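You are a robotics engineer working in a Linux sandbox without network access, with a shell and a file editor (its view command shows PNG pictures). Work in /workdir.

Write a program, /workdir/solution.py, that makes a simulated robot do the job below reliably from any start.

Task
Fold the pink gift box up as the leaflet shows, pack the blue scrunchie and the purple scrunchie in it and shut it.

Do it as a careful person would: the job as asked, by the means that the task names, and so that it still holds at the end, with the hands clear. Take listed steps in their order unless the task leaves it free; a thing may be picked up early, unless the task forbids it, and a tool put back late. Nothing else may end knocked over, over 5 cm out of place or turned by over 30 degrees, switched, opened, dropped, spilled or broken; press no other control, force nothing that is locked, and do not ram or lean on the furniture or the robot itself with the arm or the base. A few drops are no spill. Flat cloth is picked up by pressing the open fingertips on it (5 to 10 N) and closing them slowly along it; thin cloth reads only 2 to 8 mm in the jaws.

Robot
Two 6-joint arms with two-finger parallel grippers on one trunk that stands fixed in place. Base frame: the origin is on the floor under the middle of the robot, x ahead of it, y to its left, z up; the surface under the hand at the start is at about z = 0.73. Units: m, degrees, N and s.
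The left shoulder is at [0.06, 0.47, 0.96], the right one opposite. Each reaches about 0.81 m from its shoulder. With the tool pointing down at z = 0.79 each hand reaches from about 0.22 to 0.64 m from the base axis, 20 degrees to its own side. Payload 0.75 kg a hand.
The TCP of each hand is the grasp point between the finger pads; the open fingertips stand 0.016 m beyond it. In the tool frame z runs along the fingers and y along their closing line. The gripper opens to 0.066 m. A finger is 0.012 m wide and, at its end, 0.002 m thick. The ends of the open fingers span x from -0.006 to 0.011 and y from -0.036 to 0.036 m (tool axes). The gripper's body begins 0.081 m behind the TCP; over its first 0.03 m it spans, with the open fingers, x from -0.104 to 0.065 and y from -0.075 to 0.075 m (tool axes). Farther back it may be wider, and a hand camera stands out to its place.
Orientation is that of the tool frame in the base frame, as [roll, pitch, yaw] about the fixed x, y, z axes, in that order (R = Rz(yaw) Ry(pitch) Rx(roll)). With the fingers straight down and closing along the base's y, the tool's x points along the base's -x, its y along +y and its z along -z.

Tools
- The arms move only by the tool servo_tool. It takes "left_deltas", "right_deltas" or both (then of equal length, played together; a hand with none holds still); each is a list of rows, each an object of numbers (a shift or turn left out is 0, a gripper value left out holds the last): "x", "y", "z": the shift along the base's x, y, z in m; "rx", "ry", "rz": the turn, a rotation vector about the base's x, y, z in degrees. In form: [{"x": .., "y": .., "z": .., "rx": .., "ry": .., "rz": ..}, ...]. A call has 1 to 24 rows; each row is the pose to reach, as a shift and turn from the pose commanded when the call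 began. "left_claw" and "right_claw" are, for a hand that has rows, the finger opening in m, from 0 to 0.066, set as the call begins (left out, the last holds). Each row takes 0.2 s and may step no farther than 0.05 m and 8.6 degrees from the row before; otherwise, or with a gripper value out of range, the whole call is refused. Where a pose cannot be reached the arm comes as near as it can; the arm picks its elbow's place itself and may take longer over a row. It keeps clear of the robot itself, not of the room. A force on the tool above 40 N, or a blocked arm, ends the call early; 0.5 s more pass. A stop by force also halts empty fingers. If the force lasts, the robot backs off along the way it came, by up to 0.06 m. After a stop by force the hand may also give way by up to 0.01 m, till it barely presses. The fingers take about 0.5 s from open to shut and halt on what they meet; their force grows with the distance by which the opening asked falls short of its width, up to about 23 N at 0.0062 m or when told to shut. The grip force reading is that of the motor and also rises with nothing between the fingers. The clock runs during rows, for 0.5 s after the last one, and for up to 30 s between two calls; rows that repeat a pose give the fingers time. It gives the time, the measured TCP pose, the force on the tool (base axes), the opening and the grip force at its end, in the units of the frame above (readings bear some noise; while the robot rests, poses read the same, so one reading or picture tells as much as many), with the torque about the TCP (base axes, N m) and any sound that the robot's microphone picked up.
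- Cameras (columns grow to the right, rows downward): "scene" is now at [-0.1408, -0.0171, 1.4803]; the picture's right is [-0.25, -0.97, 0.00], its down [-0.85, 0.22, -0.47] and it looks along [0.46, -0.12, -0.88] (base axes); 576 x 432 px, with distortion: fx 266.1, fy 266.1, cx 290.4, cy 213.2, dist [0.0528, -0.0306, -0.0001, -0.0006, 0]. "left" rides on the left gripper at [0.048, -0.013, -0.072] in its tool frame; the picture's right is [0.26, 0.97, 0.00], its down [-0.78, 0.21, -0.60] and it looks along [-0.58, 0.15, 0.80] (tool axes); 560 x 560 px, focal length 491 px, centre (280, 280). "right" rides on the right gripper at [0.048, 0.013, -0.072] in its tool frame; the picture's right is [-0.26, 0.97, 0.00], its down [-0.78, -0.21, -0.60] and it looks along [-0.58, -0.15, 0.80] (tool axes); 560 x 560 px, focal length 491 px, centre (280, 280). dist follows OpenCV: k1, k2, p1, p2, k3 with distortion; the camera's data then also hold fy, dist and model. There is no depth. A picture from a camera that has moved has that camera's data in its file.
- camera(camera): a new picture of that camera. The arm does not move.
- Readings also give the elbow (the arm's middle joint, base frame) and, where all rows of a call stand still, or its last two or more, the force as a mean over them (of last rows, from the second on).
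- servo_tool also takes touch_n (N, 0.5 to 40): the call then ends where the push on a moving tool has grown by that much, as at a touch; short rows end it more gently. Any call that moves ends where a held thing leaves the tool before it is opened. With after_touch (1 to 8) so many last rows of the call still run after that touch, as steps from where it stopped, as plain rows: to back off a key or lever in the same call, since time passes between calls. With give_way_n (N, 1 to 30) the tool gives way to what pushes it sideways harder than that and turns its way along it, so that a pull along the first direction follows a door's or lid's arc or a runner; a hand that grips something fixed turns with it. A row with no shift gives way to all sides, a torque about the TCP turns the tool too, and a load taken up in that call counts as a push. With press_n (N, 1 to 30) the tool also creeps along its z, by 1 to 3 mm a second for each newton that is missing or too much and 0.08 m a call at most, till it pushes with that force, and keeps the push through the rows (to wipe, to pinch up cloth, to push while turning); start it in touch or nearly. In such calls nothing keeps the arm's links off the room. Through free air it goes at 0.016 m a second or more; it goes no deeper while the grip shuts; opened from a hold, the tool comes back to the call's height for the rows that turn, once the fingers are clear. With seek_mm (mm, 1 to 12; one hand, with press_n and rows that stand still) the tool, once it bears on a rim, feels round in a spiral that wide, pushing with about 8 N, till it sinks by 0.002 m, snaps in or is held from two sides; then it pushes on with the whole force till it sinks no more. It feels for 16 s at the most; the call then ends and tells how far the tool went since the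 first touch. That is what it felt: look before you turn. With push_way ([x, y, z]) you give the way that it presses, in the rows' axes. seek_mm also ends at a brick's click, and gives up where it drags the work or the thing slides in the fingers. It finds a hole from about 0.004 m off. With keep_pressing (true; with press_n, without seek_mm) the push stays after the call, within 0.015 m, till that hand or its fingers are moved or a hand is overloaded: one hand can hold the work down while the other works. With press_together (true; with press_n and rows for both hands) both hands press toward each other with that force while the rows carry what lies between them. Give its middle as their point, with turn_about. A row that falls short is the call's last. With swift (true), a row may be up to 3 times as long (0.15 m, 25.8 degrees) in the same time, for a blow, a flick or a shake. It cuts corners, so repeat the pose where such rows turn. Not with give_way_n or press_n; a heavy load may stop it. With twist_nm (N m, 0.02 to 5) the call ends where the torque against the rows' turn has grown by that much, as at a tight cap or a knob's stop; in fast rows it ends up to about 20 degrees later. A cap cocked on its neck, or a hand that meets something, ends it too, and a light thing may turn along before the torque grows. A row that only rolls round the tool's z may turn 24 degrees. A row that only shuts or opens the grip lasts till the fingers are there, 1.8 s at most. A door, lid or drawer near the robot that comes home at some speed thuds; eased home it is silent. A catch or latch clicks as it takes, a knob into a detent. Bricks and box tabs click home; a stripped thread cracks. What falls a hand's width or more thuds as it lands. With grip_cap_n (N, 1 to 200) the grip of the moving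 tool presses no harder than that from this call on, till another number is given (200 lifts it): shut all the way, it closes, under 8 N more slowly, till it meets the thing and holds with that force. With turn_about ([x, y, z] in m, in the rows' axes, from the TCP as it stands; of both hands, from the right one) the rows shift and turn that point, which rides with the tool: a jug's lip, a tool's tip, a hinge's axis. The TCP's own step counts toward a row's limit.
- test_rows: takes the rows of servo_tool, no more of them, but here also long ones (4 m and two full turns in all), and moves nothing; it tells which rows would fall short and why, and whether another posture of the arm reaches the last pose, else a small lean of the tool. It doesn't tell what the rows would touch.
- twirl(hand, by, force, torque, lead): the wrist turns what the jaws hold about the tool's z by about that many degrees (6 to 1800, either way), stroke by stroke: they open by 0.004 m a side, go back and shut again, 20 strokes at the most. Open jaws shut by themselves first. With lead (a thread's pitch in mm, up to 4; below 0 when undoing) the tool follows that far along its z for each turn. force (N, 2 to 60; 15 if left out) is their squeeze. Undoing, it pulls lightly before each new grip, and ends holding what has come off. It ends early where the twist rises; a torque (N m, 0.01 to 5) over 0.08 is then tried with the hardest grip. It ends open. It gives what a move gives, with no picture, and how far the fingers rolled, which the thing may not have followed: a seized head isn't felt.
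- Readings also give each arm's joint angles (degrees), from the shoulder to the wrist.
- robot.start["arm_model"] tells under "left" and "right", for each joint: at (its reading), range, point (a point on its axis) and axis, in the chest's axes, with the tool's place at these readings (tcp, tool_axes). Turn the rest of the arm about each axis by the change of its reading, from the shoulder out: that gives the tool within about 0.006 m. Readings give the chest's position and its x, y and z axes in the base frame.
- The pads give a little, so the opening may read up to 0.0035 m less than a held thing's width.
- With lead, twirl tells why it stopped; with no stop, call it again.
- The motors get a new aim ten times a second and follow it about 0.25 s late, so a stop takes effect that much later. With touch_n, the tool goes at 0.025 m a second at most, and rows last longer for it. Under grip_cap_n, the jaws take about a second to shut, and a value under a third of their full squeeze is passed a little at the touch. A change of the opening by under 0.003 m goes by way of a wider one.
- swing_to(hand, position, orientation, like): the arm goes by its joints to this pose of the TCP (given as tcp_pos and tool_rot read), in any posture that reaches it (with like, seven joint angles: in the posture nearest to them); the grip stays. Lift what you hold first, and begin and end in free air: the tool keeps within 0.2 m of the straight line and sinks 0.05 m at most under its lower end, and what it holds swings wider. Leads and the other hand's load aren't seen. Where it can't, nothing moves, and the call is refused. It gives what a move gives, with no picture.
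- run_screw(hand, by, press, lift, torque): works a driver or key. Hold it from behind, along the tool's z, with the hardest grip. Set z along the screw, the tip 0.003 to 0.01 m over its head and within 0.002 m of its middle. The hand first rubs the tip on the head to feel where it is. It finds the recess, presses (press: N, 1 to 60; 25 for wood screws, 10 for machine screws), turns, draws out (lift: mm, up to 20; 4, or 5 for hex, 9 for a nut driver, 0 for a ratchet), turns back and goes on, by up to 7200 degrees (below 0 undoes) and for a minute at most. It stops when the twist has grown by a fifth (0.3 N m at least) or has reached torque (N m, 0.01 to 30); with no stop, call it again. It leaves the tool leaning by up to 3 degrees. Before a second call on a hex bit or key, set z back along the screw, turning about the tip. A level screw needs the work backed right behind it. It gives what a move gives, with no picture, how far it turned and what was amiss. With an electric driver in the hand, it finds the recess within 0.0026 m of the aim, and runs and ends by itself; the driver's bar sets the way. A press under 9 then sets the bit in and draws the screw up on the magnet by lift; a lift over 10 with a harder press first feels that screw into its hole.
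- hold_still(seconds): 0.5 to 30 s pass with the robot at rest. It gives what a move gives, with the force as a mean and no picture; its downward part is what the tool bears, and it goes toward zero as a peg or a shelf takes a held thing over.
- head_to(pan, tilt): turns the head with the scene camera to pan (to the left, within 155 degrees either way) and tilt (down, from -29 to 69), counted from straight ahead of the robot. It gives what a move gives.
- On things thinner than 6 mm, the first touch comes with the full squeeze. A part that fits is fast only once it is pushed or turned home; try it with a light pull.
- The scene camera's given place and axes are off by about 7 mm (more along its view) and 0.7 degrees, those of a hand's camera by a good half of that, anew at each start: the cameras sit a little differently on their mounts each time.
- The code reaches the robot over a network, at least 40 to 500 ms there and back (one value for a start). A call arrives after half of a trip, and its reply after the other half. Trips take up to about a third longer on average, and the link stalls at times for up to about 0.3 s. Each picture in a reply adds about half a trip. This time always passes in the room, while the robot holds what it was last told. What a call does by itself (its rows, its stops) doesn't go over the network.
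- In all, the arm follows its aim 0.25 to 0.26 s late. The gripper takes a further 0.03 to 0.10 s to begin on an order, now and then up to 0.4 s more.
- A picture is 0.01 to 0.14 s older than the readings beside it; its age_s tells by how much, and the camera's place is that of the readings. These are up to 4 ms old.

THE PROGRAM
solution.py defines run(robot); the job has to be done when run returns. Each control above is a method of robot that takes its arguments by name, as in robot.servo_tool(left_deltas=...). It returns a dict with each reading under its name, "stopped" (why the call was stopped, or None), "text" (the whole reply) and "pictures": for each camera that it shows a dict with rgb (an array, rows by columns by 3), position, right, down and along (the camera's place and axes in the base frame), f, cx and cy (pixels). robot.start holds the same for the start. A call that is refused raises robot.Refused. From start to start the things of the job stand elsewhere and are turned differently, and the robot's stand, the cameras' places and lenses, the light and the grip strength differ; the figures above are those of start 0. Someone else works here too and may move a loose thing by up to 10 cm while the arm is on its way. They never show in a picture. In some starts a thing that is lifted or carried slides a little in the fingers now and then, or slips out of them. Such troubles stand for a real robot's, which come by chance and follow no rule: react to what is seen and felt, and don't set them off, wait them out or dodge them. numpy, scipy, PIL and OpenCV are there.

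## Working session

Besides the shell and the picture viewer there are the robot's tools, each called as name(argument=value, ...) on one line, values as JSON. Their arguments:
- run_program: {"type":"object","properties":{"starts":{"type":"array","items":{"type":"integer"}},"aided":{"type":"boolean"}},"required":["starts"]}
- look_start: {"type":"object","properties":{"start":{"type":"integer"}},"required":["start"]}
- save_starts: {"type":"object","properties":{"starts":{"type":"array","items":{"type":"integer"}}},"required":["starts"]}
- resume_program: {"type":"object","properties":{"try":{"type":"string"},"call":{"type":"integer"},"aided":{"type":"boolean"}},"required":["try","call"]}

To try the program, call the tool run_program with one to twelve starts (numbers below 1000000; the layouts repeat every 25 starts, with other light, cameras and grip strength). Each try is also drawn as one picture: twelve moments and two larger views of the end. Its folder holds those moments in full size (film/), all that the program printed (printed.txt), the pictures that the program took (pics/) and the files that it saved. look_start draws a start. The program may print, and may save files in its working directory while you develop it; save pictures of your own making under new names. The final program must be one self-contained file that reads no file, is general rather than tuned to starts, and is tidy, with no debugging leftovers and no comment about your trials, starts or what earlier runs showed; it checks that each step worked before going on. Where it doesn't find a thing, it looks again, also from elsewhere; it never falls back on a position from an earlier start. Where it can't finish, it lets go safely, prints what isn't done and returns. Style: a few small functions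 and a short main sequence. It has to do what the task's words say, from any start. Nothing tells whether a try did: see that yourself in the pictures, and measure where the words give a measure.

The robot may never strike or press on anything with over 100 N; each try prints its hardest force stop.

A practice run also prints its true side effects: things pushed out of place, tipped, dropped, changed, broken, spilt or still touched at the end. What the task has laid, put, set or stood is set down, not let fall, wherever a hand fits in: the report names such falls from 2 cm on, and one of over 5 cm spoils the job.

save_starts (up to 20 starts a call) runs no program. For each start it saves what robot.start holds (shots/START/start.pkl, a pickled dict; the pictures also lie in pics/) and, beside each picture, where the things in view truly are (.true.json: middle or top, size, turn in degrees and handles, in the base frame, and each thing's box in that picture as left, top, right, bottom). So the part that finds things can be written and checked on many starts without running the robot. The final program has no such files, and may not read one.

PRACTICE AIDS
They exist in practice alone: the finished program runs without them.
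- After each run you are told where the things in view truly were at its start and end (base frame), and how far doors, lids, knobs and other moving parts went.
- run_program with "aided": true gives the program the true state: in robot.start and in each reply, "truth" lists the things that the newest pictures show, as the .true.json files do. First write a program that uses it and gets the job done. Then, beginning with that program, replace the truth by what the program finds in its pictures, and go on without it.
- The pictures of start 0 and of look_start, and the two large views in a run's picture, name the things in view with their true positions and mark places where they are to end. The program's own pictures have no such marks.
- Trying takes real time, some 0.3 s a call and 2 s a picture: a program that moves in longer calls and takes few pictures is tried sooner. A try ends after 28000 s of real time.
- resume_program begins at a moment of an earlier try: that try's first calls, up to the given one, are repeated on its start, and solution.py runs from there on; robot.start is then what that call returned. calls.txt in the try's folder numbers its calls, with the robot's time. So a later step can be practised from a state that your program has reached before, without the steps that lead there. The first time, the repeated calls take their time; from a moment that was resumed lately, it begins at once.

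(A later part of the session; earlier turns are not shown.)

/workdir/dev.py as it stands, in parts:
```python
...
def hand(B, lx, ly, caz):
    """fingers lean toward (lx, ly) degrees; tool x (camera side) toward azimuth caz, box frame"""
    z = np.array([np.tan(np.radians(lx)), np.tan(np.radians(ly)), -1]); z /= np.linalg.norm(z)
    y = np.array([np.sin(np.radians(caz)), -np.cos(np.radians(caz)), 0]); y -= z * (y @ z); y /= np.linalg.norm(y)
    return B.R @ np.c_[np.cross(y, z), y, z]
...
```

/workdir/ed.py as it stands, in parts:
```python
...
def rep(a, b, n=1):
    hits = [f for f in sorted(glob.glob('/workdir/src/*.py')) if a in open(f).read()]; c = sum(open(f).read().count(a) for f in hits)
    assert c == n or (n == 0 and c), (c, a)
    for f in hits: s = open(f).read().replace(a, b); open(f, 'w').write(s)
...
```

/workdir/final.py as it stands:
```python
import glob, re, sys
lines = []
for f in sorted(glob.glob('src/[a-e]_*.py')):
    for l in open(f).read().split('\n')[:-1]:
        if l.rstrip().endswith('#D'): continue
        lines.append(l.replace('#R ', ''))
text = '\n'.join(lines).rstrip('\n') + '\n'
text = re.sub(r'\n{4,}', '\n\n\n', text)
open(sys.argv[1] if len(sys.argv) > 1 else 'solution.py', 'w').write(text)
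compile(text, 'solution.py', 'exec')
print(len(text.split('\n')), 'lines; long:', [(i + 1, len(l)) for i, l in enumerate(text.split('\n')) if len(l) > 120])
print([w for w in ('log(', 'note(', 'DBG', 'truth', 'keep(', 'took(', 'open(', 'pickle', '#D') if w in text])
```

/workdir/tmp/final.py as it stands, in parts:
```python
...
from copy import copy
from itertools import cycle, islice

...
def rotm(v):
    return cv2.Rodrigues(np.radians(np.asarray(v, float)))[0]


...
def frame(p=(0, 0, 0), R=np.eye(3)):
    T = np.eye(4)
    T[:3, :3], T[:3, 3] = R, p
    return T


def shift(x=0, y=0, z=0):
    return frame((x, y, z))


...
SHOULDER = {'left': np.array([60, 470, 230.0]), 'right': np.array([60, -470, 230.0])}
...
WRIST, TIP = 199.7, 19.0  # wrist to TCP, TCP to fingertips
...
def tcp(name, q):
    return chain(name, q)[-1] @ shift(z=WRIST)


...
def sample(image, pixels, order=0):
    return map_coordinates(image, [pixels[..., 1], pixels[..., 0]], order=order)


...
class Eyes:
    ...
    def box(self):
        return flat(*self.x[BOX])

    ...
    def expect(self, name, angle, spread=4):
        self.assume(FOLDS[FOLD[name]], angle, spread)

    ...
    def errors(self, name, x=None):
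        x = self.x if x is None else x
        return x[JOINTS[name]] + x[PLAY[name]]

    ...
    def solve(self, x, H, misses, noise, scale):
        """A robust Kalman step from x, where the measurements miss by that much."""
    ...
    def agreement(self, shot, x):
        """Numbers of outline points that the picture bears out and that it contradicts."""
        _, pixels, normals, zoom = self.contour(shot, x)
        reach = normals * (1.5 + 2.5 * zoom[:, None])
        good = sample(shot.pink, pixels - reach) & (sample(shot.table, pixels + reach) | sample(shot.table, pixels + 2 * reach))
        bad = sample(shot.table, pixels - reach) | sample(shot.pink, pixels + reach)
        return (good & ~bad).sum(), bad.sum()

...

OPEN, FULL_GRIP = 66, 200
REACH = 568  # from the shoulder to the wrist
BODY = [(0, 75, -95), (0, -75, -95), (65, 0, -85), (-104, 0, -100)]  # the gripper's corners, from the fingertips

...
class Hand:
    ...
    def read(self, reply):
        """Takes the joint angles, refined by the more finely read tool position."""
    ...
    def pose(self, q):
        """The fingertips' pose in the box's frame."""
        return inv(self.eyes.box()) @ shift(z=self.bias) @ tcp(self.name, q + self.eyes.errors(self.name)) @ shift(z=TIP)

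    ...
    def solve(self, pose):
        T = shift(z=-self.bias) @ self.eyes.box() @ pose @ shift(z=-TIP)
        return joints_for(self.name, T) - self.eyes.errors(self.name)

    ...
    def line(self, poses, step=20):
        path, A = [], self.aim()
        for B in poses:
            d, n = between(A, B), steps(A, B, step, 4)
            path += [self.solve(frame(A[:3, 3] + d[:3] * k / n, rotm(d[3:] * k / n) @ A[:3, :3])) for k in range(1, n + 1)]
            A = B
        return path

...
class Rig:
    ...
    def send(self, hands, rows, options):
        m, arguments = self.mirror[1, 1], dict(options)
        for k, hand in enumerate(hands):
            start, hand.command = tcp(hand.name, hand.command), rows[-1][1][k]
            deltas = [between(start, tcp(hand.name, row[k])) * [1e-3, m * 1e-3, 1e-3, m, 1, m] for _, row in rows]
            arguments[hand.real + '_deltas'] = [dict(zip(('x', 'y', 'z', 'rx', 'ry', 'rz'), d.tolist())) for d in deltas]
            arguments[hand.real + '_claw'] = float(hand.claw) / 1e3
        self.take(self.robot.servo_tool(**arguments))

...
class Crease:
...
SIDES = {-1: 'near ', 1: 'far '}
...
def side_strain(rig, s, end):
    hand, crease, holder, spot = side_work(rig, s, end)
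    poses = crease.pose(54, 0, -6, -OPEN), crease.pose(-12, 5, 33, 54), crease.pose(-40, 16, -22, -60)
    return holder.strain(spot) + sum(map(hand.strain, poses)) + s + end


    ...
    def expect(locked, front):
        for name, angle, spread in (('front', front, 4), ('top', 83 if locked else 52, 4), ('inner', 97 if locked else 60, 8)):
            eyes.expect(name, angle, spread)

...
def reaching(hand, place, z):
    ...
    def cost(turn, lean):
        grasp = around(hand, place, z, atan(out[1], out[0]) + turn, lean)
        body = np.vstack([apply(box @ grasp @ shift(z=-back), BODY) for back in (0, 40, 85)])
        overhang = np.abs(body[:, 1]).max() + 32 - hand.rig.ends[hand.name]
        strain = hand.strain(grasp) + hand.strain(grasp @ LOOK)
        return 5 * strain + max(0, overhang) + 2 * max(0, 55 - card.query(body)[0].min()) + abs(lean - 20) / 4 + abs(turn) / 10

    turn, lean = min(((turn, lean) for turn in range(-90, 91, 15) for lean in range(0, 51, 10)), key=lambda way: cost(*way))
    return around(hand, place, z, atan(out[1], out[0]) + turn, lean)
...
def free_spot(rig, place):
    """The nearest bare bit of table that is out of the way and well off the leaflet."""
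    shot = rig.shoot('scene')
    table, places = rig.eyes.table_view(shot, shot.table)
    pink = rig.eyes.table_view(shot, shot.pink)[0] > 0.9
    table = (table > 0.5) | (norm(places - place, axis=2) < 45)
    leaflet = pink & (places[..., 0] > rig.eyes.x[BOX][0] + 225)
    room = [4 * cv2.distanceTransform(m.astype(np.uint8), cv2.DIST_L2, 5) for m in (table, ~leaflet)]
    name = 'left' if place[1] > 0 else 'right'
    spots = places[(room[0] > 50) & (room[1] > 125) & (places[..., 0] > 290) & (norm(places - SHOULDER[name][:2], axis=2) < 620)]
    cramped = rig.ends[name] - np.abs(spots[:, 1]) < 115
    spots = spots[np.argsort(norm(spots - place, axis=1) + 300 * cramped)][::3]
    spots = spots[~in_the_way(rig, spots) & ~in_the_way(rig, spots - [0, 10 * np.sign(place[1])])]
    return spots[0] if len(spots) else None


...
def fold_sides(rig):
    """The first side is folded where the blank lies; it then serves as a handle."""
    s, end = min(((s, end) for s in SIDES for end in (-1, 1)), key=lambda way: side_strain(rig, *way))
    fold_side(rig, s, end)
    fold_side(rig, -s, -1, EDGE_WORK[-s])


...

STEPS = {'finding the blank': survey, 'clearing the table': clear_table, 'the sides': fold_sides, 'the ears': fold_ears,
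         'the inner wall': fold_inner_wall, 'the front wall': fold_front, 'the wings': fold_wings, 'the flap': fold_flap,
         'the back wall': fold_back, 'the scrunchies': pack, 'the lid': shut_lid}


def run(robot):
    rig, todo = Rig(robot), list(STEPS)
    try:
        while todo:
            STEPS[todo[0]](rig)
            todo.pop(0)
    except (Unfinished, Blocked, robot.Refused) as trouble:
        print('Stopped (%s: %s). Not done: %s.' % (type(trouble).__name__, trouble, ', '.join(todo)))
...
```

```bash
cd /workdir && cat src/d_fold.py
```

```text
# ---------------------------------------------------------------- ways to bend card

class Crease:
    """Poses for work at a crease: the jaws close across it and the fingers lean along it."""

    def __init__(self, point, out, along, lean):
        self.origin, self.out, along = (np.array([*v, 0.0]) for v in (point, out, along))
        z, x = along * sin(lean) - EZ * cos(lean), -along * cos(lean) - EZ * sin(lean)
        self.R, self.axis, self.along = np.c_[x, np.cross(z, x), z], np.cross(self.out, EZ), along
        self.corner = 7.5 if lean > 0 else -2.5

    def finger(self, w):
        """The lowest corner of the inner (w > 0) or outer (w < 0) fingertip, with the jaws |w| apart."""
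        return np.array([self.corner, -np.sign(self.R[:, 1] @ self.out) * w / 2, 0])

    def pose(self, d, z, tilt=0, w=0):
        """That fingertip d beyond the crease at height z, the hand tilted inwards about the crease."""
        return frame(self.origin + self.out * d + EZ * z, rotm(self.axis * tilt) @ self.R) @ shift(*-self.finger(w))

    def toed_in(self, angle):
        """The same with the hand turned, so that the outer fingertip meets an edge with its lowest corner."""
        turned = copy(self)
        turned.R = rotm(angle * np.sign(self.corner) * np.cross(self.along, self.out)) @ self.R
        return turned

    def view(self, d=15, back=25, z=80):
        return shift(*-back * self.along) @ self.pose(d, z)


def pin(hand, pose, height=80):
    """Presses the shut fingertips on the card, unless they are there already. Tells whether the hand moved."""
    pose = hand.within_reach(pose)
    if hand.load.any() and norm(between(hand.aim(), pose)[:3]) < 7:
        return False
    hand.travel(shift(z=7) @ pose, 0, height)
    hand.go(pose)
    hand.stay(load=15)
    note('pin', hand)  #D
    return True


def level(hand, crease, d, w):
    """Feels for the card and for the table beside it; gives the tilt that sets one fingertip on each."""
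    def feel(d, z, tilt, w):
        hand.go(crease.pose(d, z + 7, tilt, w), load=0, claw=abs(w))
        hand.go(*[crease.pose(d, z, tilt, w)] * 2, load=6)
        felt = apply(hand.at(), crease.finger(w))[2] - z
        hand.go(crease.pose(d, z + 7, tilt, w), load=0)
        log('  felt %.1f bias %.1f' % (felt, hand.bias))  #D
        return felt

    hand.bias = np.clip(hand.bias - feel(d, CARD, 2, w), -5, 5)
    return atan(np.clip(feel(d + w + 4, 0, -6, -w), 0, 2) - CARD, w)


GRIPS = ((2, 11, -0.4), (5, 14, -0.4), (0, 14, -1.2), (4, 9, -0.4), (8, 12, 0.4))  # toe-in, squeeze, outer tip's height


def crimp(hand, crease, grips, length, push, last=33, inset=17, gap=5):
    """Starts a fold: one fingertip bears on the card inside the crease, the other grips the edge and lifts it."""
    w = min(OPEN, length + gap + inset)
    d = length + gap - w
    even = level(hand, crease, d, w)
    for toe, squeeze, lift in islice(grips, 3):
        tilt, pose = even + atan(lift, w), crease.toed_in(toe).pose
        hand.go(pose(d, 10, tilt, w), load=0, claw=w)
        hand.go(*[pose(d, CARD, tilt, w)] * 2, load=6)
        hand.go(*[pose(d, CARD, tilt, w - gap - 1)] * 3, load=9, claw=w - 20, cap=9)
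        note(' shut', hand)  #D
        hand.go(*[pose(d, CARD, tilt + t, w - gap - 2) for t in np.arange(0.4, 3.3, 0.4)], load=push)
        for tilt in (14, 24, last):
            hand.go(pose(d, CARD + 0.06 * tilt, tilt, hand.width), claw=w - 26 if tilt > 20 else None, cap=squeeze)
            held = hand.width > hand.claw + 2
            if not held:
                break
        note(' crimp %d' % tilt, hand)  #D
        hand.go(pose(d, CARD + 0.06 * tilt, tilt, hand.width), load=2)
        hand.go(pose(d, 9, tilt, w - 6), pose(d, 11, tilt, w), pose(d, 12, 3, w), load=0, claw=w, cap=FULL_GRIP)
        if held or tilt > 20:
            return


def sweep(hand, crease, length, start, end, presses, w, radius, tilt):
    """The outer finger gets under a lifted edge and bends the panel so far over that it springs back upright."""
    def pose(t, bite=0):
        if t <= 90:
            z = 1.5 + length * sin(t) - np.interp(t, [40, 90], [15, 11])
            return crease.pose(length * cos(t) + 1.5 * sin(t) - bite, max(3.5, z), -4, -w)
        r = np.interp(t, [90, 125], [length - 11, radius])
        return crease.pose(*r * ray(t) + 1.5 * ray(t - 90) + [0, 1.5], np.interp(t, [90, 130], [-4, tilt]), -w)

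    start = max(start, 16)
    hand.go(shift(z=10) @ pose(start, -8), pose(start, -8), load=0, claw=w)
    hand.go(*[pose(t, 4 * (t < 50)) for t in np.linspace(start, end, 14)], step=10)
    with suppress(Blocked):
        for end, force in presses:
            hand.go(*[pose(end)] * 2, load=force * (EZ * cos(end) - crease.out * sin(end)), fix=8 * (end > 150))
    note(' swept', hand)  #D
    hand.go(*[pose(t) for t in np.linspace(end, 70, 9)], pose(70, -12), load=0)


def shove(hand, crease, length, start, end, spiral=0.0):
    """The shut fingers slide under a lifted edge and push the panel over."""
    tilt, slope = -38, 63

    def pose(t, back=0):
        face = 1.5 * ray(t - 90) + [0, 1.5]
        if t < slope:
            edge = length * ray(t) + face
            d, z = edge - min(12, (edge[1] - 4) / sin(slope)) * ray(slope)
        else:
            d, z = (length - 12 - (t - slope) * spiral) * ray(t) + face
        return crease.pose(d - 2 * cos(180 + tilt) + back, max(3.5, z - 2 * sin(180 + tilt)), tilt)

    hand.travel(shift(z=20) @ pose(start, 11), 0, 60)
    hand.go(pose(start, 11), *[pose(t) for t in np.linspace(start, end, 18)], step=10)
    note(' shoved', hand)  #D
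    hand.go(*[pose(t) for t in np.linspace(end, 70, 6)], pose(70, 12))


def pinch(hand, crease, z):
    """Takes an upright wall between the fingers; tells whether it is there."""
    hand.travel(crease.pose(4, z), 52)
    hand.go(*[crease.pose(0, z)] * 4, claw=0, cap=FULL_GRIP)
    note(' pinch', hand)  #D
    return 0.8 < hand.width < 14


def let_go(hand):
    hand.stay(3, claw=52)
    hand.rise()


# ---------------------------------------------------------------- the steps of the leaflet

SIDES = {-1: 'near ', 1: 'far '}
# Where the box's middle has to be for a step: how far from the table's edge and the robot at least, and the leeway.
MIDDLE = (62, 368, 24)
EDGE_WORK = {-1: (128, 386, 22), 1: (67, 360, 16)}
EAR_WORK = {-1: (98, 368, 26), 1: (67, 360, 24)}


def bench(rig, needs):
    x = max(rig.edge + needs[0], needs[1]) + needs[2] / 2
    return np.array([x, -40 - 0.8 * max(0, x - 390), 0])


def carry(rig, needs):
    """Drags the box by an upright side till it lies square where a step needs it."""
    eyes, goal = rig.eyes, bench(rig, needs)

    def way(hand, grip):
        """The box's places on its way and the hand's poses there, as far as the arm goes with ease."""
        places = np.linspace(eyes.x[BOX], goal, 9)
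        poses = [inv(eyes.box()) @ flat(*place) @ grip.pose(0, 22) for place in places]
        n = np.argmax([hand.strain(pose) > 4 for pose in poses] + [True])
        return places[:n], poses[:n]

    def drag():
        options = [(rig.hands[::end], Crease((s * 86.5, end * 20), (s, 0), (0, -end), lean), s, end)
                   for end in (-1, 1) for lean in (10, 25) for s in SIDES if eyes.fold(SIDES[s] + 'side') > 60]
        (hand, other), grip, s, end = max(options, key=lambda o: len(way(o[0][0], o[1])[0]))
        view = Crease((s * 86.5, end * 20), (s, 0), (0, -end), 5).view(-15, 50)
        other.park()
        hand.inspect(view)
        places, poses = way(hand, grip)
        log('drag', hand.name, s, len(places))  #D
        if poses and pinch(hand, grip, 20):
            hand.go(*poses, shift(z=-2) @ poses[-1])
            eyes.assume(BOX, places[-1], [8, 8, 3])
        let_go(hand)
        hand.inspect(view)
        if hand is rig.left:
            hand.park()

    rig.repeat('moving the box', lambda: (np.abs(eyes.x[BOX] - goal) < [needs[2] / 2, 16, 5]).all(), drag, 5)


def fold_panel(hand, view, name, upright, start, finish, needs):
    """Crimps a panel while it lies flat, then bends it over, till it stands."""
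    eyes, grips = hand.eyes, cycle(GRIPS)

    def stands():
        hand.inspect(view, name)
        return eyes.fold(name) > upright

    def bend():
        angle = eyes.fold(name)
        if needs and (np.abs(eyes.x[BOX] - bench(hand.rig, needs)) > [needs[2] / 2 + 10, 25, 9]).any():
            return carry(hand.rig, needs)
        eyes.expect(name, max(angle, 0))
        start(grips) if angle < 7 else finish(angle)
        eyes.expect(name, 15 if angle < 7 else upright + 12)

    if needs:
        carry(hand.rig, needs)
    hand.rig.repeat('folding the ' + name, stands, bend, 7)


def side_work(rig, s, end):
    """The hand at that end of a side with its crease, and the other hand with the spot that it holds down."""
    hand, holder = rig.hands[::end]
    R = leaning(0, end * 41) if s > 0 else leaning(-12, end * 37)
    spot = pointing(-s * 28, -end * 55, CARD, R)
    return hand, Crease((s * 86.5, end * 42), (s, 0), (0, -end), 12), holder, spot


def side_strain(rig, s, end):
    hand, crease, holder, spot = side_work(rig, s, end)
    poses = crease.pose(54, 0, -6, -OPEN), crease.pose(-12, 5, 33, 54), crease.pose(-40, 16, -22, -60)
    return holder.strain(spot) + sum(map(hand.strain, poses)) + s + end


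def fold_side(rig, s, end, needs=None):
    eyes, name = rig.eyes, SIDES[s] + 'side'
    hand, crease, holder, spot = side_work(rig, s, end)

    def hold():
        if pin(holder, spot):
            hand.inspect(crease.view())

    def start(grips):
        hold()
        crimp(hand, crease, grips, 49, 23 if s > 0 else 18)

    def finish(angle):
        hold()
        sweep(hand, crease, 49, angle, 135, ((142, 12), (151, 20), (160, 22), (162, 22)), 60, 43, -22)
        for ear in ('front ear', 'back ear'):
            eyes.expect(SIDES[s] + ear, -38)

    fold_panel(hand, crease.view(), name, 76, start, finish, needs)
    holder.rise()
    if hand is rig.left:
        hand.park()


def fold_ear(rig, s, end):
    """One hand pinches the side while the other swings its ear round against it."""
    eyes, name = rig.eyes, SIDES[s] + ('front ear' if end < 0 else 'back ear')
    hand, holder, y, z = (rig.right, rig.left, 45, 15) if end < 0 else (rig.left, rig.right, -22, 24)
    side, R = Crease((s * 86.5, y), (s, 0), (0, end), 37), leaning(16 if s > 0 else -22, -end * 40)
    view = Crease((s * 45, end * 95), (s, 0), (0, -end), 5).view(0, 45, 110)

    def pose(t):
        r = np.interp(t, [90, 170], [34, 29])
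        return pointing(s * (86.5 - r * sin(t) - 6.5 * sin(max(0, t - 90))), end * (60.7 + r * cos(t)), 32, R)

    def swing():
        if pinch(holder, side, z):
            if end < 0 and eyes.fold(SIDES[s] + 'back ear') < 0:
                eyes.expect(SIDES[s] + 'back ear', -23)
            hand.travel(pose(-95), 0)
            hand.go(*[pose(t) for t in np.linspace(-75, 178, 19)])
            hand.stay(4, load=4 * s * EX)
            note(' ear', hand, holder)  #D
            eyes.expect(name, 90)
            hand.go(*[pose(t) for t in np.linspace(160, 62, 6)], load=0)
            hand.rise()
        let_go(holder)

    def folded():
        carry(rig, EAR_WORK[s])
        hand.travel(view, OPEN)
        holder.travel(side.pose(4, 80), 52)
        hand.inspect(view, name)
        return eyes.fold(name) > 70

    rig.repeat('folding the ' + name, folded, swing)


def fold_inner_wall(rig):
    """Stands the inner wall up. Crimping right on its crease keeps the top strip's crease from giving way instead."""
    hand, R = rig.right, leaning(0, -38)
    crease, inward = (Crease((0, -119.9), (0, -1), (1, 0), lean) for lean in (4, -3))

    def start(grips):
        rig.eyes.expect('top', 1, 2)
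        if pin(rig.left, pointing(0, 90, CARD, R)):
            hand.inspect(crease.view(8))
        crimp(hand, crease, grips, 46.8, 21, last=38, inset=0)

    def finish(angle):
        hand.travel(inward.pose(45, 60, -38), 0, 60)
        pin(rig.left, pointing(0, -80, CARD, R))
        shove(hand, inward, 46.8, max(11, angle), 168, 0.05)
        rig.eyes.expect('top', 15, 10)
        hand.rise(60)
        pin(rig.left, pointing(5, 15, CARD, leaning(0, -42)), 25)

    rig.left.park()
    fold_panel(hand, crease.view(8), 'inner', 40, start, finish, MIDDLE)


def lift_front(rig):
    """Lifts the front wall off the table by the upright inner wall."""
    hand, crease = rig.right, Crease((22, -64.1), (0, -1), (1, 0), -5)

    def pose(t):
        return crease.pose(*48.8 * ray(t) + 7 * ray(t + 5) + 29 * ray(93 + 0.47 * t) + [0, 1.5], 0.47 * t)

    hand.travel(crease.pose(55, 32), 50)
    hand.go(*[crease.pose(53, 32)] * 4, claw=0)
    hand.go(*[pose(t) for t in (*np.linspace(0, 46, 7), 34, 22)])
    hand.stay(claw=60)
    rig.eyes.expect('front', 15)


FRONT = Crease((52, -62.1), (0, -1), (1, 0), -8)


def raise_front(hand, start):
    """The outer finger gets under the front wall and stands it up."""
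    def pose(t):
        d, z = np.interp(t, [20, 50, 90], [48, 42, 39]) * ray(t) + 1.5 * ray(t - 90) + [0, 1.5]
        return FRONT.pose(d, z - np.interp(t, [20, 50], [9, 0]), np.interp(t, [20, 50], [-40, -45]), -OPEN)

    start = np.clip(start - 10, 20, 50)
    first = shift(y=-np.interp(start, [20, 35], [18, 0])) @ pose(start)
    hand.go(first @ shift(z=-60), first, load=0, claw=OPEN)
    hand.go(*map(pose, np.linspace(start, 50, 4)), step=10)
    for angles in ((60, 70), (80, 90), (90,)):
        hand.go(*map(pose, angles), step=10, fix=10)
    note(' raised', hand)  #D


def roll_front(hand):
    """The closing jaws roll the inner wall down over the ears. Tells whether the two walls have met."""
    for z, tilt, w in ((39, -45, 56), (39, -46, 47), (35, -42, 43), (31, -35, 39), (26, -25, 33), (21, -14, 27),
                       (17, -6, 22), (14, -2, 16), (14, 0, 0)):
        hand.go(*[FRONT.pose(1.5, z, tilt, -max(w, 10))] * 2, claw=w, fix=6)
        note(' down', hand)  #D
    for rock in (0, 0, 3, -3) * 4:
        if hand.width < 10 or hand.width > 28:
            break
        hand.go(*[FRONT.pose(1.5, min(hand.at()[2, 3] + 2, 22), rock, -10)] * 6)
        note(' eased', hand)  #D
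    return hand.width < 10


def press_ridge(rig, forces):
    presser, R = rig.left, leaning(8, -25, 270)
    if not presser.load.any():
        presser.travel(pointing(-45, -59, 60, R), 0)
        presser.go(*[pointing(-45, -59, 52, R)] * 2)
        presser.go(*[pointing(-45, -59, 54, R)] * 2, load=12)
    with suppress(Blocked):
        for force in forces:
            if not rig.clicked and presser.at()[2, 3] > 38:
                presser.go(*[pointing(-45, -58, 52, R)] * 2, load=force)
                note(' ridge', rig.right, presser)  #D


def seat_front(rig):
    """The right hand holds the two walls together while the left one presses them down till the tabs click home.

    If they miss their slots, the pressing has at least creased the top strip for the next go.
    """
    hand = rig.right
    for _ in range(3):
        rig.left.rise()
        hand.go(*[FRONT.pose(1.5, min(hand.at()[2, 3], 20), 0, -10)] * 4, claw=0, fix=4)
        note(' held', hand)  #D
        press_ridge(rig, ())
        hand.stay(claw=7)
        press_ridge(rig, (19, 24))
        with suppress(Blocked):
            hand.stay(claw=30)
        note(' released', hand, rig.left)  #D
        press_ridge(rig, (25, 29))
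        if rig.clicked:
            return


def fold_front(rig):
    hand, eyes, pressed = rig.right, rig.eyes, []
    close = Crease((20, -64.1), (0, -1), (1, 0), -5).view(45, 45, 100)
    wide = Crease((0, -95), (1, 0), (0, 1), 5).view(0, 45, 125)

    def expect(locked, front):
        for name, angle, spread in (('front', front, 4), ('top', 83 if locked else 52, 4), ('inner', 97 if locked else 60, 8)):
            eyes.expect(name, angle, spread)

    def locked():
        if eyes.fold('front') < 30:
            hand.inspect(close, 'front')
            return False
        hand.inspect(wide, 'front', height=125)
        expect(eyes.fold('front') > 78, eyes.fold('front'))
        return eyes.fold('front') > 78 and (rig.clicked or len(pressed) > 2)

    def fold():
        if eyes.fold('front') < 78:
            pin(rig.left, pointing(5, 15, CARD, leaning(0, -42)))
            hand.inspect(close)
            if eyes.fold('front') < 9:
                return lift_front(rig)
            rig.clicked, start = False, eyes.fold('front')
            expect(False, 52)
            raise_front(hand, start)
            if not roll_front(hand):
                return hand.back_out()
            seat_front(rig)
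        else:
            hand.park()
            rig.left.inspect(Crease((-30, 20), (1, 0), (0, -1), 15).view(0, 0, 110))
            press_ridge(rig, (24, 28, 32))
        pressed.append(rig.clicked)
        expect(rig.clicked, 90 if rig.clicked else 60)
        rig.left.rise(90)
        rig.left.travel(pointing(-18, 60, 90, leaning(0, -42)))
        hand.rise()

    rig.repeat('locking the front wall', locked, fold, 7)


def fold_wing(rig, s):
    hand, name = rig.left, SIDES[s] + 'wing'
    crease = Crease((s * 82, 198), (s, 0), (0, -s), 5.5 * s)
    spot = pointing(-62, 123, CARD, leaning(30, 22, 150)) if s > 0 else pointing(10, 122, CARD, leaning(0, 40))
    view = crease.view(-12, 10)

    def hold():
        if pin(rig.right, spot):
            hand.inspect(view)

    def start(grips):
        hold()
        crimp(hand, crease, grips, 40.6, 22 if s > 0 else 18, last=31)

    def finish(angle):
        hold()
        sweep(hand, crease, 40.6, angle, 160, ((170, 4), (180, 8)), 50, 32, -10)

    fold_panel(hand, view, name, 80, start, finish, EDGE_WORK[s])
    rig.right.travel(pointing(0, 40, 90, leaning(0, 40)))


ON_BASE = pointing(8, -2, CARD, leaning(0, 24))


def fold_flap(rig):
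    hand, crease, inward = rig.left, Crease((0, 231.1), (0, 1), (1, 0), 4), Crease((-35, 231.1), (0, 1), (1, 0), 7)

    def start(grips):
        if pin(rig.right, ON_BASE):
            hand.inspect(crease.view())
        crimp(hand, crease, grips, 39.3, 18)

    def finish(angle):
        hand.travel(inward.pose(42, 60, -38), 0, 60)
        pin(rig.right, pointing(-24, 152, CARD, leaning(0, 33)))
        shove(hand, inward, 39.3, max(14, angle), 152)
        hand.rise(60)
        rig.right.travel(above(ON_BASE, 80))

    fold_panel(hand, crease.view(), 'flap', 58, start, finish, MIDDLE)


BACK = Crease((0, 64.1), (0, 1), (1, 0), 8)


def behind(point, tilt, w, x=0):
    """A fingertip's back against the outside of the back wall or lid."""
    return shift(x=x) @ BACK.pose(*point - 2 * ray(180 + tilt), tilt, w)


def under_lid(t, w, back=0):
    """A fingertip under the lid while it and the back wall lean at angle t."""
    point = ((114 if w else 132) + t / 12) * ray(t) + 1.5 * ray(t - 90) + [back, 1.5]
    return behind(point, np.interp(t, [25, 47, 90], [-52, -46, -40]), w, -0.7 * back)


def lift_back(rig):
    """Lifts the lid and the back wall by the flap, keeping them taut."""
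    hand, flap = rig.left, rig.eyes.fold('flap')

    def pose(t, away=0):
        slope = flap + t * min(1, (118 - flap) / 58)
        d, z = (167 + min(3, t / 5)) * ray(t) + (24 + away) * ray(slope) + [0, 1.5]
        return BACK.pose(d, z, slope - 90)

    hand.go(pose(0, 40), pose(0), claw=40)
    hand.stay(4, claw=0)
    hand.go(*[pose(t) for t in (*np.linspace(0, 58, 8), 48, 38, 28, 20)])
    hand.go(pose(20), pose(20), pose(20, 35), claw=50)
    rig.eyes.expect('back', 17)
    rig.eyes.expect('flap', flap - 6)


def raise_back(rig, start):
    hand = rig.left
    hand.go(behind(np.array([215, 150]), -30, 0, -40), under_lid(start - 3, 0, 60), under_lid(start - 3, 0), claw=0)
    hand.go(*[under_lid(t, 0) for t in np.linspace(start, 93, 10)])
    note(' back up', hand, rig.right)  #D
    hand.go(*[under_lid(t, 0) for t in np.linspace(80, 33, 6)], under_lid(30, 0, 70))
    rig.eyes.expect('back', 33)


LID_VIEW = BACK.view(165, 60, 170)


def fold_back(rig):
    def raised():
        rig.left.inspect(LID_VIEW, 'back', height=170)
        return rig.eyes.fold('back') > 27

    def fold():
        if pin(rig.right, ON_BASE):
            rig.left.inspect(LID_VIEW, height=170)
        lift_back(rig) if rig.eyes.fold('back') < 11 else raise_back(rig, rig.eyes.fold('back'))

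    rig.repeat('raising the back wall', raised, fold, 5)
    rig.right.rise()


def over_lid(t):
    """The upper fingertip on the outside of the lid, folded by t with the back wall upright."""
    return behind(np.interp(t, [0, 30, 60], [72, 45, 35]) * ray(90 + t) + 1.5 * ray(t) + [0, 50.5], -40, 44)


def on_flap(lid, flap, away=0):
    """The shut fingertips on the outside of the flap."""
    y, z = 118 * ray(90 + lid) + 19 * ray(90 + lid + flap) + (1.5 + away) * ray(lid + flap) + [64.1, WALL]
    return pointing(0, y, z, leaning(0, 50))


def fold_lid_over(rig):
    """The right hand holds the front wall while the left one raises the back wall and bends the lid over."""
    left, right, start = rig.left, rig.right, rig.eyes.fold('back')
    pin(right, pointing(0, -59, 52, leaning(0, 42)))
    right.stay(load=np.array([0, 5, -16]))
    if rig.eyes.fold('lid') < 25:
        left.go(behind(np.array([215, 170]), -30, 0, -40), under_lid(start, 44, 70), under_lid(start, 44), claw=44)
        left.go(*[under_lid(t, 44) for t in np.linspace(start + 5, 90, 7)])
        left.go(*map(over_lid, (10, 20, 30)), fix=6)
    else:
        left.go(behind(np.array([170, 170]), -30, 0), shift(y=90) @ over_lid(30), claw=44)
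        left.go(over_lid(30), step=10)
    rig.eyes.expect('back', 50)
    rig.eyes.expect('lid', 40)
    left.go(over_lid(40), over_lid(50), fix=6)
    note(' over', left, right)  #D
    right.rise(58)
    right.go(pointing(0, -105, 85, leaning(0, 42)))
    left.go(*[over_lid(58)] * 2, fix=6)


def tuck_flap(rig):
    """The right hand steers the flap in behind the front wall while the left one lowers the lid."""
    left, right, flap = rig.left, rig.right, min(rig.eyes.fold('flap'), 68) - 3
    right.go(on_flap(58, flap, 30), on_flap(58, flap, 5))
    right.go(*[on_flap(58, t) for t in np.linspace(flap, 80, 5)])
    left.trim = np.zeros(6)
    for lid, flap, lead in ((60, 88, 0), (62, 100, 0), (64, 112, 2), (70, 112, 5), (76, 108, 8), (77, 107, 12)):
        rig.play({right: right.line([on_flap(lid, flap)] * 2), left: left.line([over_lid(lid + lead)] * 2)})
        note(' tuck', left, right)  #D
    right.go(on_flap(77, 107, 12), pointing(0, -70, 100, leaning(0, 50)))


def press_lid(rig):
    right, R = rig.right, leaning(0, 25)
    right.go(pointing(0, -40, 100, R), claw=0)
    for z in (70, 60, 52):
        right.go(*[pointing(0, -42, z, R)] * 2)
    right.stay(load=12)
    note(' pressed', rig.left, right)  #D
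    if rig.left.aim()[2, 3] < 100:
        rig.left.go(shift(0, 40, 70) @ rig.left.aim())
    right.rise(100)
    for name, angle in (('back', 88), ('lid', 91), ('flap', 88)):
        rig.eyes.expect(name, angle)


def shut_lid(rig):
    eyes, front_view = rig.eyes, pointing(-50, -95, 110, leaning(0, 36))

    def slope():
        return 180 - eyes.fold('back') - eyes.fold('lid')

    def shut():
        if slope() > 20:
            return False
        rig.right.travel(front_view, OPEN)
        rig.left.park(height=170)
        rig.take(rig.robot.hold_still(seconds=4))
        shot = rig.shoot('right')
        keep(rig, ('lid',)); aim = rig.right.aim()  #D
        seen = eyes.see(shot, ['lid'])
        seen_log(rig.right, seen, aim, ('lid', 'back'))  #D
        good, bad = eyes.agreement(shot, eyes.x)
        if not seen or bad > 0.12 * good or slope() > 16:
            for name, angle in (('back', 50), ('lid', 50), ('flap', 30)):
                eyes.expect(name, angle, 10)
            rig.find_box()
        return slope() < 5

    def close():
        if slope() > 20:
            carry(rig, MIDDLE)
            rig.left.inspect(LID_VIEW, *['back', 'lid', 'flap'][:3 if eyes.fold('lid') > 15 else 1], height=170)
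            rig.right.inspect(pointing(-45, -75, 100, leaning(0, 42)))
            fold_lid_over(rig)
            tuck_flap(rig)
        press_lid(rig)

    rig.repeat('shutting the lid', shut, close)
```

```bash
cd /workdir && cp -r src tmp/src_066 && cat ed.py && cat > tmp/e1.py <<'EOF'
from ed import *
rep("""        good = sample(shot.pink, pixels - reach) & (sample(shot.table, pixels + reach) | sample(shot.table, pixels + 2 * reach))
        bad = sample(shot.table, pixels - reach) | sample(shot.pink, pixels + reach)
        return (good & ~bad).sum(), bad.sum()""",
"""        beside = sample(shot.table, pixels + reach) | sample(shot.table, pixels + 2 * reach)
        bad = sample(shot.table, pixels - reach) | sample(shot.pink, pixels + reach)
        return (sample(shot.pink, pixels - reach) & beside & ~bad).sum(), bad.sum()""")
rep("""        return inv(self.eyes.box()) @ shift(z=self.bias) @ tcp(self.name, q + self.eyes.errors(self.name)) @ shift(z=TIP)""",
"""        T = tcp(self.name, q + self.eyes.errors(self.name))
        return inv(self.eyes.box()) @ shift(z=self.bias) @ T @ shift(z=TIP)""")
rep("""            path += [self.solve(frame(A[:3, 3] + d[:3] * k / n, rotm(d[3:] * k / n) @ A[:3, :3])) for k in range(1, n + 1)]""",
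"""            for part in np.outer(np.arange(1, n + 1) / n, d):
                path.append(self.solve(frame(A[:3, 3] + part[:3], rotm(part[3:]) @ A[:3, :3])))""")
rep("""            arguments[hand.real + '_deltas'] = [dict(zip(('x', 'y', 'z', 'rx', 'ry', 'rz'), d.tolist())) for d in deltas]""",
"""            arguments[hand.real + '_deltas'] = [dict(zip(AXES, delta.tolist())) for delta in deltas]""")
rep("""OPEN, FULL_GRIP = 66, 200
""", """OPEN, FULL_GRIP = 66, 200
AXES = ('x', 'y', 'z', 'rx', 'ry', 'rz')
""")
rep("""        for name, angle, spread in (('front', front, 4), ('top', 83 if locked else 52, 4), ('inner', 97 if locked else 60, 8)):
            eyes.expect(name, angle, spread)""",
"""        eyes.expect('front', front)
        eyes.expect('top', 83 if locked else 52)
        eyes.expect('inner', 97 if locked else 60, 8)""")
rep("""        return 5 * strain + max(0, overhang) + 2 * max(0, 55 - card.query(body)[0].min()) + abs(lean - 20) / 4 + abs(turn) / 10

    turn, lean = min(((turn, lean) for turn in range(-90, 91, 15) for lean in range(0, 51, 10)), key=lambda way: cost(*way))""",
"""        crowding = 55 - card.query(body)[0].min()
        return 5 * strain + max(0, overhang) + 2 * max(0, crowding) + abs(lean - 20) / 4 + abs(turn) / 10

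    turn, lean = min(product(range(-90, 91, 15), range(0, 51, 10)), key=lambda way: cost(*way))""")
rep("from itertools import cycle, islice", "from itertools import cycle, islice, product")
rep("""    s, end = min(((s, end) for s in SIDES for end in (-1, 1)), key=lambda way: side_strain(rig, *way))""",
"""    s, end = min(product(SIDES, (-1, 1)), key=lambda way: side_strain(rig, *way))""")
rep("""    spots = places[(room[0] > 50) & (room[1] > 125) & (places[..., 0] > 290) & (norm(places - SHOULDER[name][:2], axis=2) < 620)]""",
"""    in_reach = (places[..., 0] > 290) & (norm(places - SHOULDER[name][:2], axis=2) < 620)
    spots = places[(room[0] > 50) & (room[1] > 125) & in_reach]""")
rep("""STEPS = {'finding the blank': survey, 'clearing the table': clear_table, 'the sides': fold_sides, 'the ears': fold_ears,
         'the inner wall': fold_inner_wall, 'the front wall': fold_front, 'the wings': fold_wings, 'the flap': fold_flap,
         'the back wall': fold_back, 'the scrunchies': pack, 'the lid': shut_lid}""",
"""STEPS = {
    'finding the blank': survey,
    'clearing the table': clear_table,
    'the sides': fold_sides,
    'the ears': fold_ears,
    'the inner wall': fold_inner_wall,
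    'the front wall': fold_front,
    'the wings': fold_wings,
    'the flap': fold_flap,
    'the back wall': fold_back,
    'the scrunchies': pack,
    'the lid': shut_lid}""")
EOF
PYTHONPATH=. python3 tmp/e1.py; python3 final.py tmp/final.py
cat > tmp/unused.py <<'EOF'
import ast, sys, builtins, collections
t = ast.parse(open(sys.argv[1]).read())
loads = collections.Counter(); stores = set(); attrs_l = collections.Counter(); attrs_s = set(); defs = set()
for n in ast.walk(t):
    if isinstance(n, ast.Name):
        if isinstance(n.ctx, ast.Load): loads[n.id] += 1
        else: stores.add(n.id)
    elif isinstance(n, ast.Attribute):
        if isinstance(n.ctx, ast.Load): attrs_l[n.attr] += 1
        else: attrs_s.add(n.attr)
    elif isinstance(n, (ast.FunctionDef, ast.ClassDef)): defs.add(n.name)
    elif isinstance(n, (ast.Import, ast.ImportFrom)):
        for a in n.names: defs.add(a.asname or a.name)
    elif isinstance(n, ast.arg): stores.add(n.arg)
    elif isinstance(n, ast.ExceptHandler) and n.name: stores.add(n.name)
print('unused defs', [d for d in defs if not loads[d] and not attrs_l[d]])
print('unused names', [d for d in stores if not loads[d]])
print('unused attrs', [d for d in attrs_s if not attrs_l[d]])
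print('undefined', [d for d in loads if d not in stores and d not in defs and not hasattr(builtins, d)])
for f in ast.walk(t):
    if isinstance(f, ast.FunctionDef):
        ls = {n.id for n in ast.walk(f) if isinstance(n, ast.Name) and isinstance(n.ctx, ast.Load)}
        ss = {n.id for n in ast.walk(f) if isinstance(n, ast.Name) and isinstance(n.ctx, ast.Store)} | {a.arg for a in f.args.args}
        u = ss - ls - {'_'}
        if u: print('in', f.name, u)
EOF
python3 tmp/unused.py tmp/final.py; cat mk.sh
```

```text
import glob
def rep(a, b, n=1):
    hits = [f for f in sorted(glob.glob('/workdir/src/*.py')) if a in open(f).read()]; c = sum(open(f).read().count(a) for f in hits)
    assert c == n or (n == 0 and c), (c, a)
    for f in hits: s = open(f).read().replace(a, b); open(f, 'w').write(s)
def swap(start, end, new):
    """replace from start up to (not including) end"""
    f = [f for f in sorted(glob.glob('/workdir/src/*.py')) if start in open(f).read()]; assert len(f) == 1, (f, start); s = open(f[0]).read(); assert s.count(start) == 1, start
    a = s.index(start); b = s.index(end, a + 1) if end else len(s); open(f[0], 'w').write(s[:a] + new + s[b:])
1621 lines; long: []
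['log(']
unused defs ['run', '__init__']
unused names ['_']
unused attrs []
undefined []
in slopes {'self'}
in rows {'self'}
# mock: sh mk.sh LAST layouts...
L=$1; shift; cat src/*.py > tmp/msol.py; printf "RESUME = ''\nLAST = $L\nCHEAT = False\nKEEP = False\n" >> tmp/msol.py
echo "$@" | tr ' ' '\n' | xargs -P 2 -I{} sh -c 'python3 mock2.py {} > tmp/mk{}.txt 2>&1'
for k in "$@"; do cat tmp/mk$k.txt; done | awk '/RACK/ || !/shove:|lift_front|REACH [a-z]* -57[0-4]/'  | cut -c1-220
```

```bash
cd /workdir && python3 final.py && grep -n "took\|note\|DBG\|keep(" solution.py; tail -25 solution.py; time sh mk.sh 99 1 | tail -15
```

```text
1621 lines; long: []
['log(']
    'clearing the table': clear_table,
    'the sides': fold_sides,
    'the ears': fold_ears,
    'the inner wall': fold_inner_wall,
    'the front wall': fold_front,
    'the wings': fold_wings,
    'the flap': fold_flap,
    'the back wall': fold_back,
    'the scrunchies': pack,
    'the lid': shut_lid}


def run(robot):
    rig, todo = Rig(robot), list(STEPS)
    try:
        while todo:
            STEPS[todo[0]](rig)
            todo.pop(0)
    except (Unfinished, Blocked, robot.Refused) as trouble:
        print('Stopped (%s: %s). Not done: %s.' % (type(trouble).__name__, trouble, ', '.join(todo)))
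        for hand in rig.hands:
            hand.back_out()
    for hand in rig.hands:
        with suppress(Blocked):
            hand.park(height=170)
layout 1 572 calls [' right [ 291. -216.] -15 10 4', ' right [ 291. -216.] -15 10 4', ' right [ 292 -276] -45 20 4', ' left [608. 210.] 0 20 0', ' left [608. 210.] 0 20 0', ' right [ 294.3 -276.2] -45 20 4', ' right [ 29
   fold_side/2 | REACH right -575  carry:995>drag:987>pinch:942>travel:664
   pack/9 | right cube plate 14  put_in:1566>pick:1487
   shut_lid/10 | box left rail 1  close:1424>tuck_flap:1376
   shut_lid/10 | box left cube 5  close:1423>fold_lid_over:1362
   shut_lid/10 | box left block 6  close:1424>tuck_flap:1376
real	1m29.619s
user	1m28.796s
sys	0m0.948s
```

run_program(starts=[200,202,203,204,205,206,213,214,216,219,221,224], aided=false)

```text
start 200: the program ran to its end; ended at 988 s after 575 calls; force stops 0; side effects: none; picture: runs/066_start200/film.png
truly, at the start (base frame, m): pink gift box middle [0.405, -0.042, 0.731], turned 16.0 degrees; blue scrunchie middle [0.563, 0.213, 0.739], turned -127.0 degrees; pink gift box inside top [0.404, -0.041, 0.733], turned 16.0 degrees; purple scrunchie middle [0.506, -0.358, 0.739], turned -65.0 degrees; pink gift box inner wall middle [0.445, -0.181, 0.731], turned to -0.0 degrees (shut 90.0, open 0.0); pink gift box wall top middle [0.437, -0.154, 0.731], turned to -0.0 degrees (shut 90.0, open 0.0); blue shorts middle [0.401, 0.521, 0.748], its own corners (two of the hem, then the upper outer ends) [[0.413, 0.638, 0.76], [0.401, 0.49, 0.731], [0.39, 0.564, 0.732], [0.453, 0.592, 0.766]], the middle of its top edge [0.447, 0.614, 0.732], 30% lying open; pink gift box front wall middle [0.429, -0.128, 0.731], turned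 to -0.0 degrees (shut 90.0, open 0.0); pink gift box left front ear middle [0.323, -0.159, 0.731], turned to -0.0 degrees (shut 90.0, open 0.0); pink gift box right front ear middle [0.536, -0.098, 0.731], turned to -0.0 degrees (shut 90.0, open 0.0); pink gift box left side middle [0.298, -0.073, 0.731], turned to -0.0 degrees (shut 90.0, open 0.0); pink gift box right side middle [0.512, -0.012, 0.731], turned to -0.0 degrees (shut 90.0, open 0.0); pink gift box back wall middle [0.38, 0.043, 0.731], turned to -0.0 degrees (shut 90.0, open 0.0); folded blue shorts middle [0.649, 0.523, 0.753], turned -89.0 degrees; pink gift box left back ear middle [0.274, 0.012, 0.731], turned to 0.0 degrees (shut 90.0, open 0.0); folded blue shorts middle [0.638, 0.512, 0.737], turned -91.0 degrees
truly, at the end (base frame, m): blue shorts middle [0.401, 0.521, 0.748], its own corners (two of the hem, then the upper outer ends) [[0.413, 0.638, 0.76], [0.401, 0.49, 0.731], [0.39, 0.564, 0.732], [0.453, 0.592, 0.766]], the middle of its top edge [0.447, 0.614, 0.732], 30% lying open; pink gift box wall top middle [0.37, -0.108, 0.781], turned to 79.5 degrees (shut 90.0, open 0.0); pink gift box inner wall middle [0.37, -0.104, 0.758], turned to 99.5 degrees (shut 90.0, open 0.0); pink gift box lid flap middle [0.37, -0.099, 0.762], turned to 87.9 degrees (shut 90.0, open 0.0); pink gift box left side middle [0.285, -0.044, 0.756], turned to 89.8 degrees (shut 90.0, open 0.0); pink gift box left lid wing middle [0.291, -0.04, 0.763], turned to 93.5 degrees (shut 90.0, open 0.0); pink gift box lid middle [0.372, -0.039, 0.781], turned to 91.7 degrees (shut 90.0, open 0.0); folded blue shorts middle [0.649, 0.523, 0.753], turned -89.0 degrees; folded blue shorts middle [0.638, 0.512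, 0.737], turned -91.0 degrees; pink gift box back wall middle [0.374, 0.019, 0.756], turned to 87.5 degrees (shut 90.0, open 0.0); pink gift box right lid wing middle [0.453, -0.045, 0.763], turned to 93.3 degrees (shut 90.0, open 0.0)
truly, parts that move: pink gift box inner wall turns from 90 (shut) to 0 (open) degrees: -0 at the start, -0 to 154.9 on the way, 99.5 at the end; pink gift box wall top turns from 90 (shut) to 0 (open) degrees: -0 at the start, -0.3 to 83.1 on the way, 79.5 at the end; pink gift box front wall turns from 90 (shut) to 0 (open) degrees: -0 at the start, -0.3 to 90.7 on the way, 89.5 at the end; pink gift box left front ear turns from 90 (shut) to 0 (open) degrees: -0 at the start, -74 to 172 on the way, 89.6 at the end; pink gift box right front ear turns from 90 (shut) to 0 (open) degrees: -0 at the start, -76.8 to 172 on the way, 89.6 at the end; pink gift box left side turns from 90 (shut) to 0 (open) degrees: -0 at the start, -0 to 160.7 on the way, 89.8 at the end; pink gift box right side turns from 90 (shut) to 0 (open) degrees: -0 at the start, -0 to 160.9 on the way, 91.4 at the end; pink gift box back wall turns from 90 (shut) to 0 (open) degrees: -0 at the start, -1 to 90.6 on the way, 87.5 at the end

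start 202: the program ran to its end; ended at 1042 s after 612 calls; force stops 0; side effects: none; picture: runs/066_start202/film.png
truly, at the start (base frame, m): pink gift box middle [0.457, -0.037, 0.731], turned 17.0 degrees; blue scrunchie middle [0.644, 0.208, 0.739], turned 123.0 degrees; pink gift box inside top [0.456, -0.035, 0.733], turned 17.0 degrees; purple scrunchie middle [0.59, -0.32, 0.739], turned -173.0 degrees; pink gift box inner wall middle [0.5, -0.174, 0.731], turned to -0.0 degrees (shut 90.0, open 0.0); pink gift box wall top middle [0.492, -0.148, 0.731], turned to -0.0 degrees (shut 90.0, open 0.0); pink gift box left front ear middle [0.378, -0.156, 0.731], turned to -0.0 degrees (shut 90.0, open 0.0); pink gift box front wall middle [0.483, -0.122, 0.731], turned to -0.0 degrees (shut 90.0, open 0.0); blue shorts middle [0.451, 0.521, 0.748], its own corners (two of the hem, then the upper outer ends) [[0.463, 0.638, 0.76], [0.451, 0.49, 0.731], [0.44, 0.564, 0.732], [0.503, 0.592, 0.766]], the middle of its top edge [0.497, 0.614, 0.732], 30% lying open; pink gift box right front ear middle [0.59, -0.09, 0.731], turned to -0.0 degrees (shut 90.0, open 0.0); pink gift box left side middle [0.351, -0.07, 0.731], turned to -0.0 degrees (shut 90.0, open 0.0); pink gift box right side middle [0.563, -0.004, 0.731], turned to -0.0 degrees (shut 90.0, open 0.0); pink gift box left back ear middle [0.325, 0.014, 0.731], turned to 0.0 degrees (shut 90.0, open 0.0); pink gift box back wall middle [0.43, 0.048, 0.731], turned to -0.0 degrees (shut 90.0, open 0.0); leaflet middle [0.818, -0.061, 0.863], turned -85.0 degrees; pink gift box right back ear middle [0.536, 0.08, 0.731], turned to 0.0 degrees (shut 90.0, open 0.0)
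truly, at the end (base frame, m): blue shorts middle [0.451, 0.521, 0.748], its own corners (two of the hem, then the upper outer ends) [[0.463, 0.638, 0.76], [0.451, 0.49, 0.731], [0.44, 0.564, 0.732], [0.503, 0.592, 0.766]], the middle of its top edge [0.497, 0.614, 0.732], 30% lying open; pink gift box wall top middle [0.393, -0.097, 0.781], turned to 81.4 degrees (shut 90.0, open 0.0); pink gift box inner wall middle [0.393, -0.093, 0.757], turned to 97.7 degrees (shut 90.0, open 0.0); pink gift box lid flap middle [0.393, -0.088, 0.756], turned to 84.9 degrees (shut 90.0, open 0.0); pink gift box left side middle [0.307, -0.035, 0.756], turned to 89.7 degrees (shut 90.0, open 0.0); pink gift box lid middle [0.394, -0.029, 0.778], turned to 94.8 degrees (shut 90.0, open 0.0); pink gift box right side middle [0.479, -0.037, 0.756], turned to 91.4 degrees (shut 90.0, open 0.0); pink gift box right lid wing middle [0.474, -0.032, 0.76], turned to 93.5 degrees (shut 90.0, open 0.0)
truly, parts that move: pink gift box inner wall turns from 90 (shut) to 0 (open) degrees: -0 at the start, -0 to 154.9 on the way, 97.7 at the end; pink gift box wall top turns from 90 (shut) to 0 (open) degrees: -0 at the start, -1.3 to 83.7 on the way, 81.4 at the end; pink gift box left front ear turns from 90 (shut) to 0 (open) degrees: -0 at the start, -76.7 to 172 on the way, 89.6 at the end; pink gift box front wall turns from 90 (shut) to 0 (open) degrees: -0 at the start, -0.2 to 90.7 on the way, 89.5 at the end; pink gift box right front ear turns from 90 (shut) to 0 (open) degrees: -0 at the start, -76.3 to 172 on the way, 89.6 at the end; pink gift box left side turns from 90 (shut) to 0 (open) degrees: -0 at the start, -0 to 160.7 on the way, 89.7 at the end; pink gift box right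 side turns from 90 (shut) to 0 (open) degrees: -0 at the start, -0 to 160.5 on the way, 91.4 at the end; pink gift box left back ear turns from 90 (shut) to 0 (open) degrees: 0 at the start, -77.1 to 172 on the way, 89.4 at the end

start 203: the program ran to its end; ended at 1264 s after 616 calls; force stops 0; side effects: none; picture: runs/066_start203/film.png
truly, at the start (base frame, m): pink gift box middle [0.387, -0.13, 0.731], turned 11.0 degrees; blue scrunchie middle [0.395, 0.205, 0.739], turned 66.0 degrees; pink gift box inside top [0.387, -0.128, 0.733], turned 11.0 degrees; purple scrunchie middle [0.396, -0.389, 0.739], turned -81.0 degrees; pink gift box lid middle [0.354, 0.039, 0.731], turned to -0.0 degrees (shut 90.0, open 0.0); pink gift box lid flap middle [0.339, 0.116, 0.731], turned to 0.0 degrees (shut 90.0, open 0.0); pink gift box right lid wing middle [0.452, 0.061, 0.731], turned to 0.0 degrees (shut 90.0, open 0.0); pink gift box back wall middle [0.37, -0.043, 0.731], turned to -0.0 degrees (shut 90.0, open 0.0); pink gift box left lid wing middle [0.255, 0.023, 0.731], turned to 0.0 degrees (shut 90.0, open 0.0); pink gift box right back ear middle [0.479, -0.022, 0.731], turned to 0.0 degrees (shut 90.0, open 0.0); pink gift box left back ear middle [0.261, -0.065, 0.731], turned to 0.0 degrees (shut 90.0, open 0.0); pink gift box inner wall middle [0.414, -0.272, 0.731], turned to -0.0 degrees (shut 90.0, open 0.0); pink gift box wall top middle [0.409, -0.245, 0.731], turned to -0.0 degrees (shut 90.0, open 0.0); pink gift box front wall middle [0.404, -0.217, 0.731], turned to -0.0 degrees (shut 90.0, open 0.0); pink gift box left front ear middle [0.295, -0.24, 0.731], turned to -0.0 degrees (shut 90.0, open 0.0);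 pink gift box right side middle [0.496, -0.109, 0.731], turned to -0.0 degrees (shut 90.0, open 0.0)
truly, at the end (base frame, m): blue shorts middle [0.351, 0.521, 0.748], its own corners (two of the hem, then the upper outer ends) [[0.363, 0.638, 0.76], [0.351, 0.49, 0.731], [0.34, 0.564, 0.732], [0.403, 0.592, 0.766]], the middle of its top edge [0.397, 0.614, 0.732], 30% lying open; pink gift box wall top middle [0.378, -0.108, 0.781], turned to 77.2 degrees (shut 90.0, open 0.0); pink gift box inner wall middle [0.378, -0.105, 0.758], turned to 101.7 degrees (shut 90.0, open 0.0); pink gift box lid flap middle [0.378, -0.1, 0.762], turned to 87.8 degrees (shut 90.0, open 0.0); folded blue shorts middle [0.599, 0.523, 0.753], turned -89.0 degrees; folded blue shorts middle [0.588, 0.512, 0.737], turned -91.0 degrees; pink gift box left side middle [0.294, -0.044, 0.756], turned to 89.9 degrees (shut 90.0, open 0.0); pink gift box left lid wing middle [0.301, -0.04, 0.763], turned to 95.4 degrees (shut 90.0, open 0.0); pink gift box lid middle [0.381, -0.041, 0.781], turned to 91.9 degrees (shut 90.0, open 0.0); pink gift box right lid wing middle [0.461, -0.047, 0.763], turned to 95.5 degrees (shut 90.0, open 0.0); pink gift box right side middle [0.466, -0.052, 0.756], turned to 91.4 degrees (shut 90.0, open 0.0); pink gift box back wall middle [0.384, 0.018, 0.756], turned to 87.5 degrees (shut 90.0, open 0.0)
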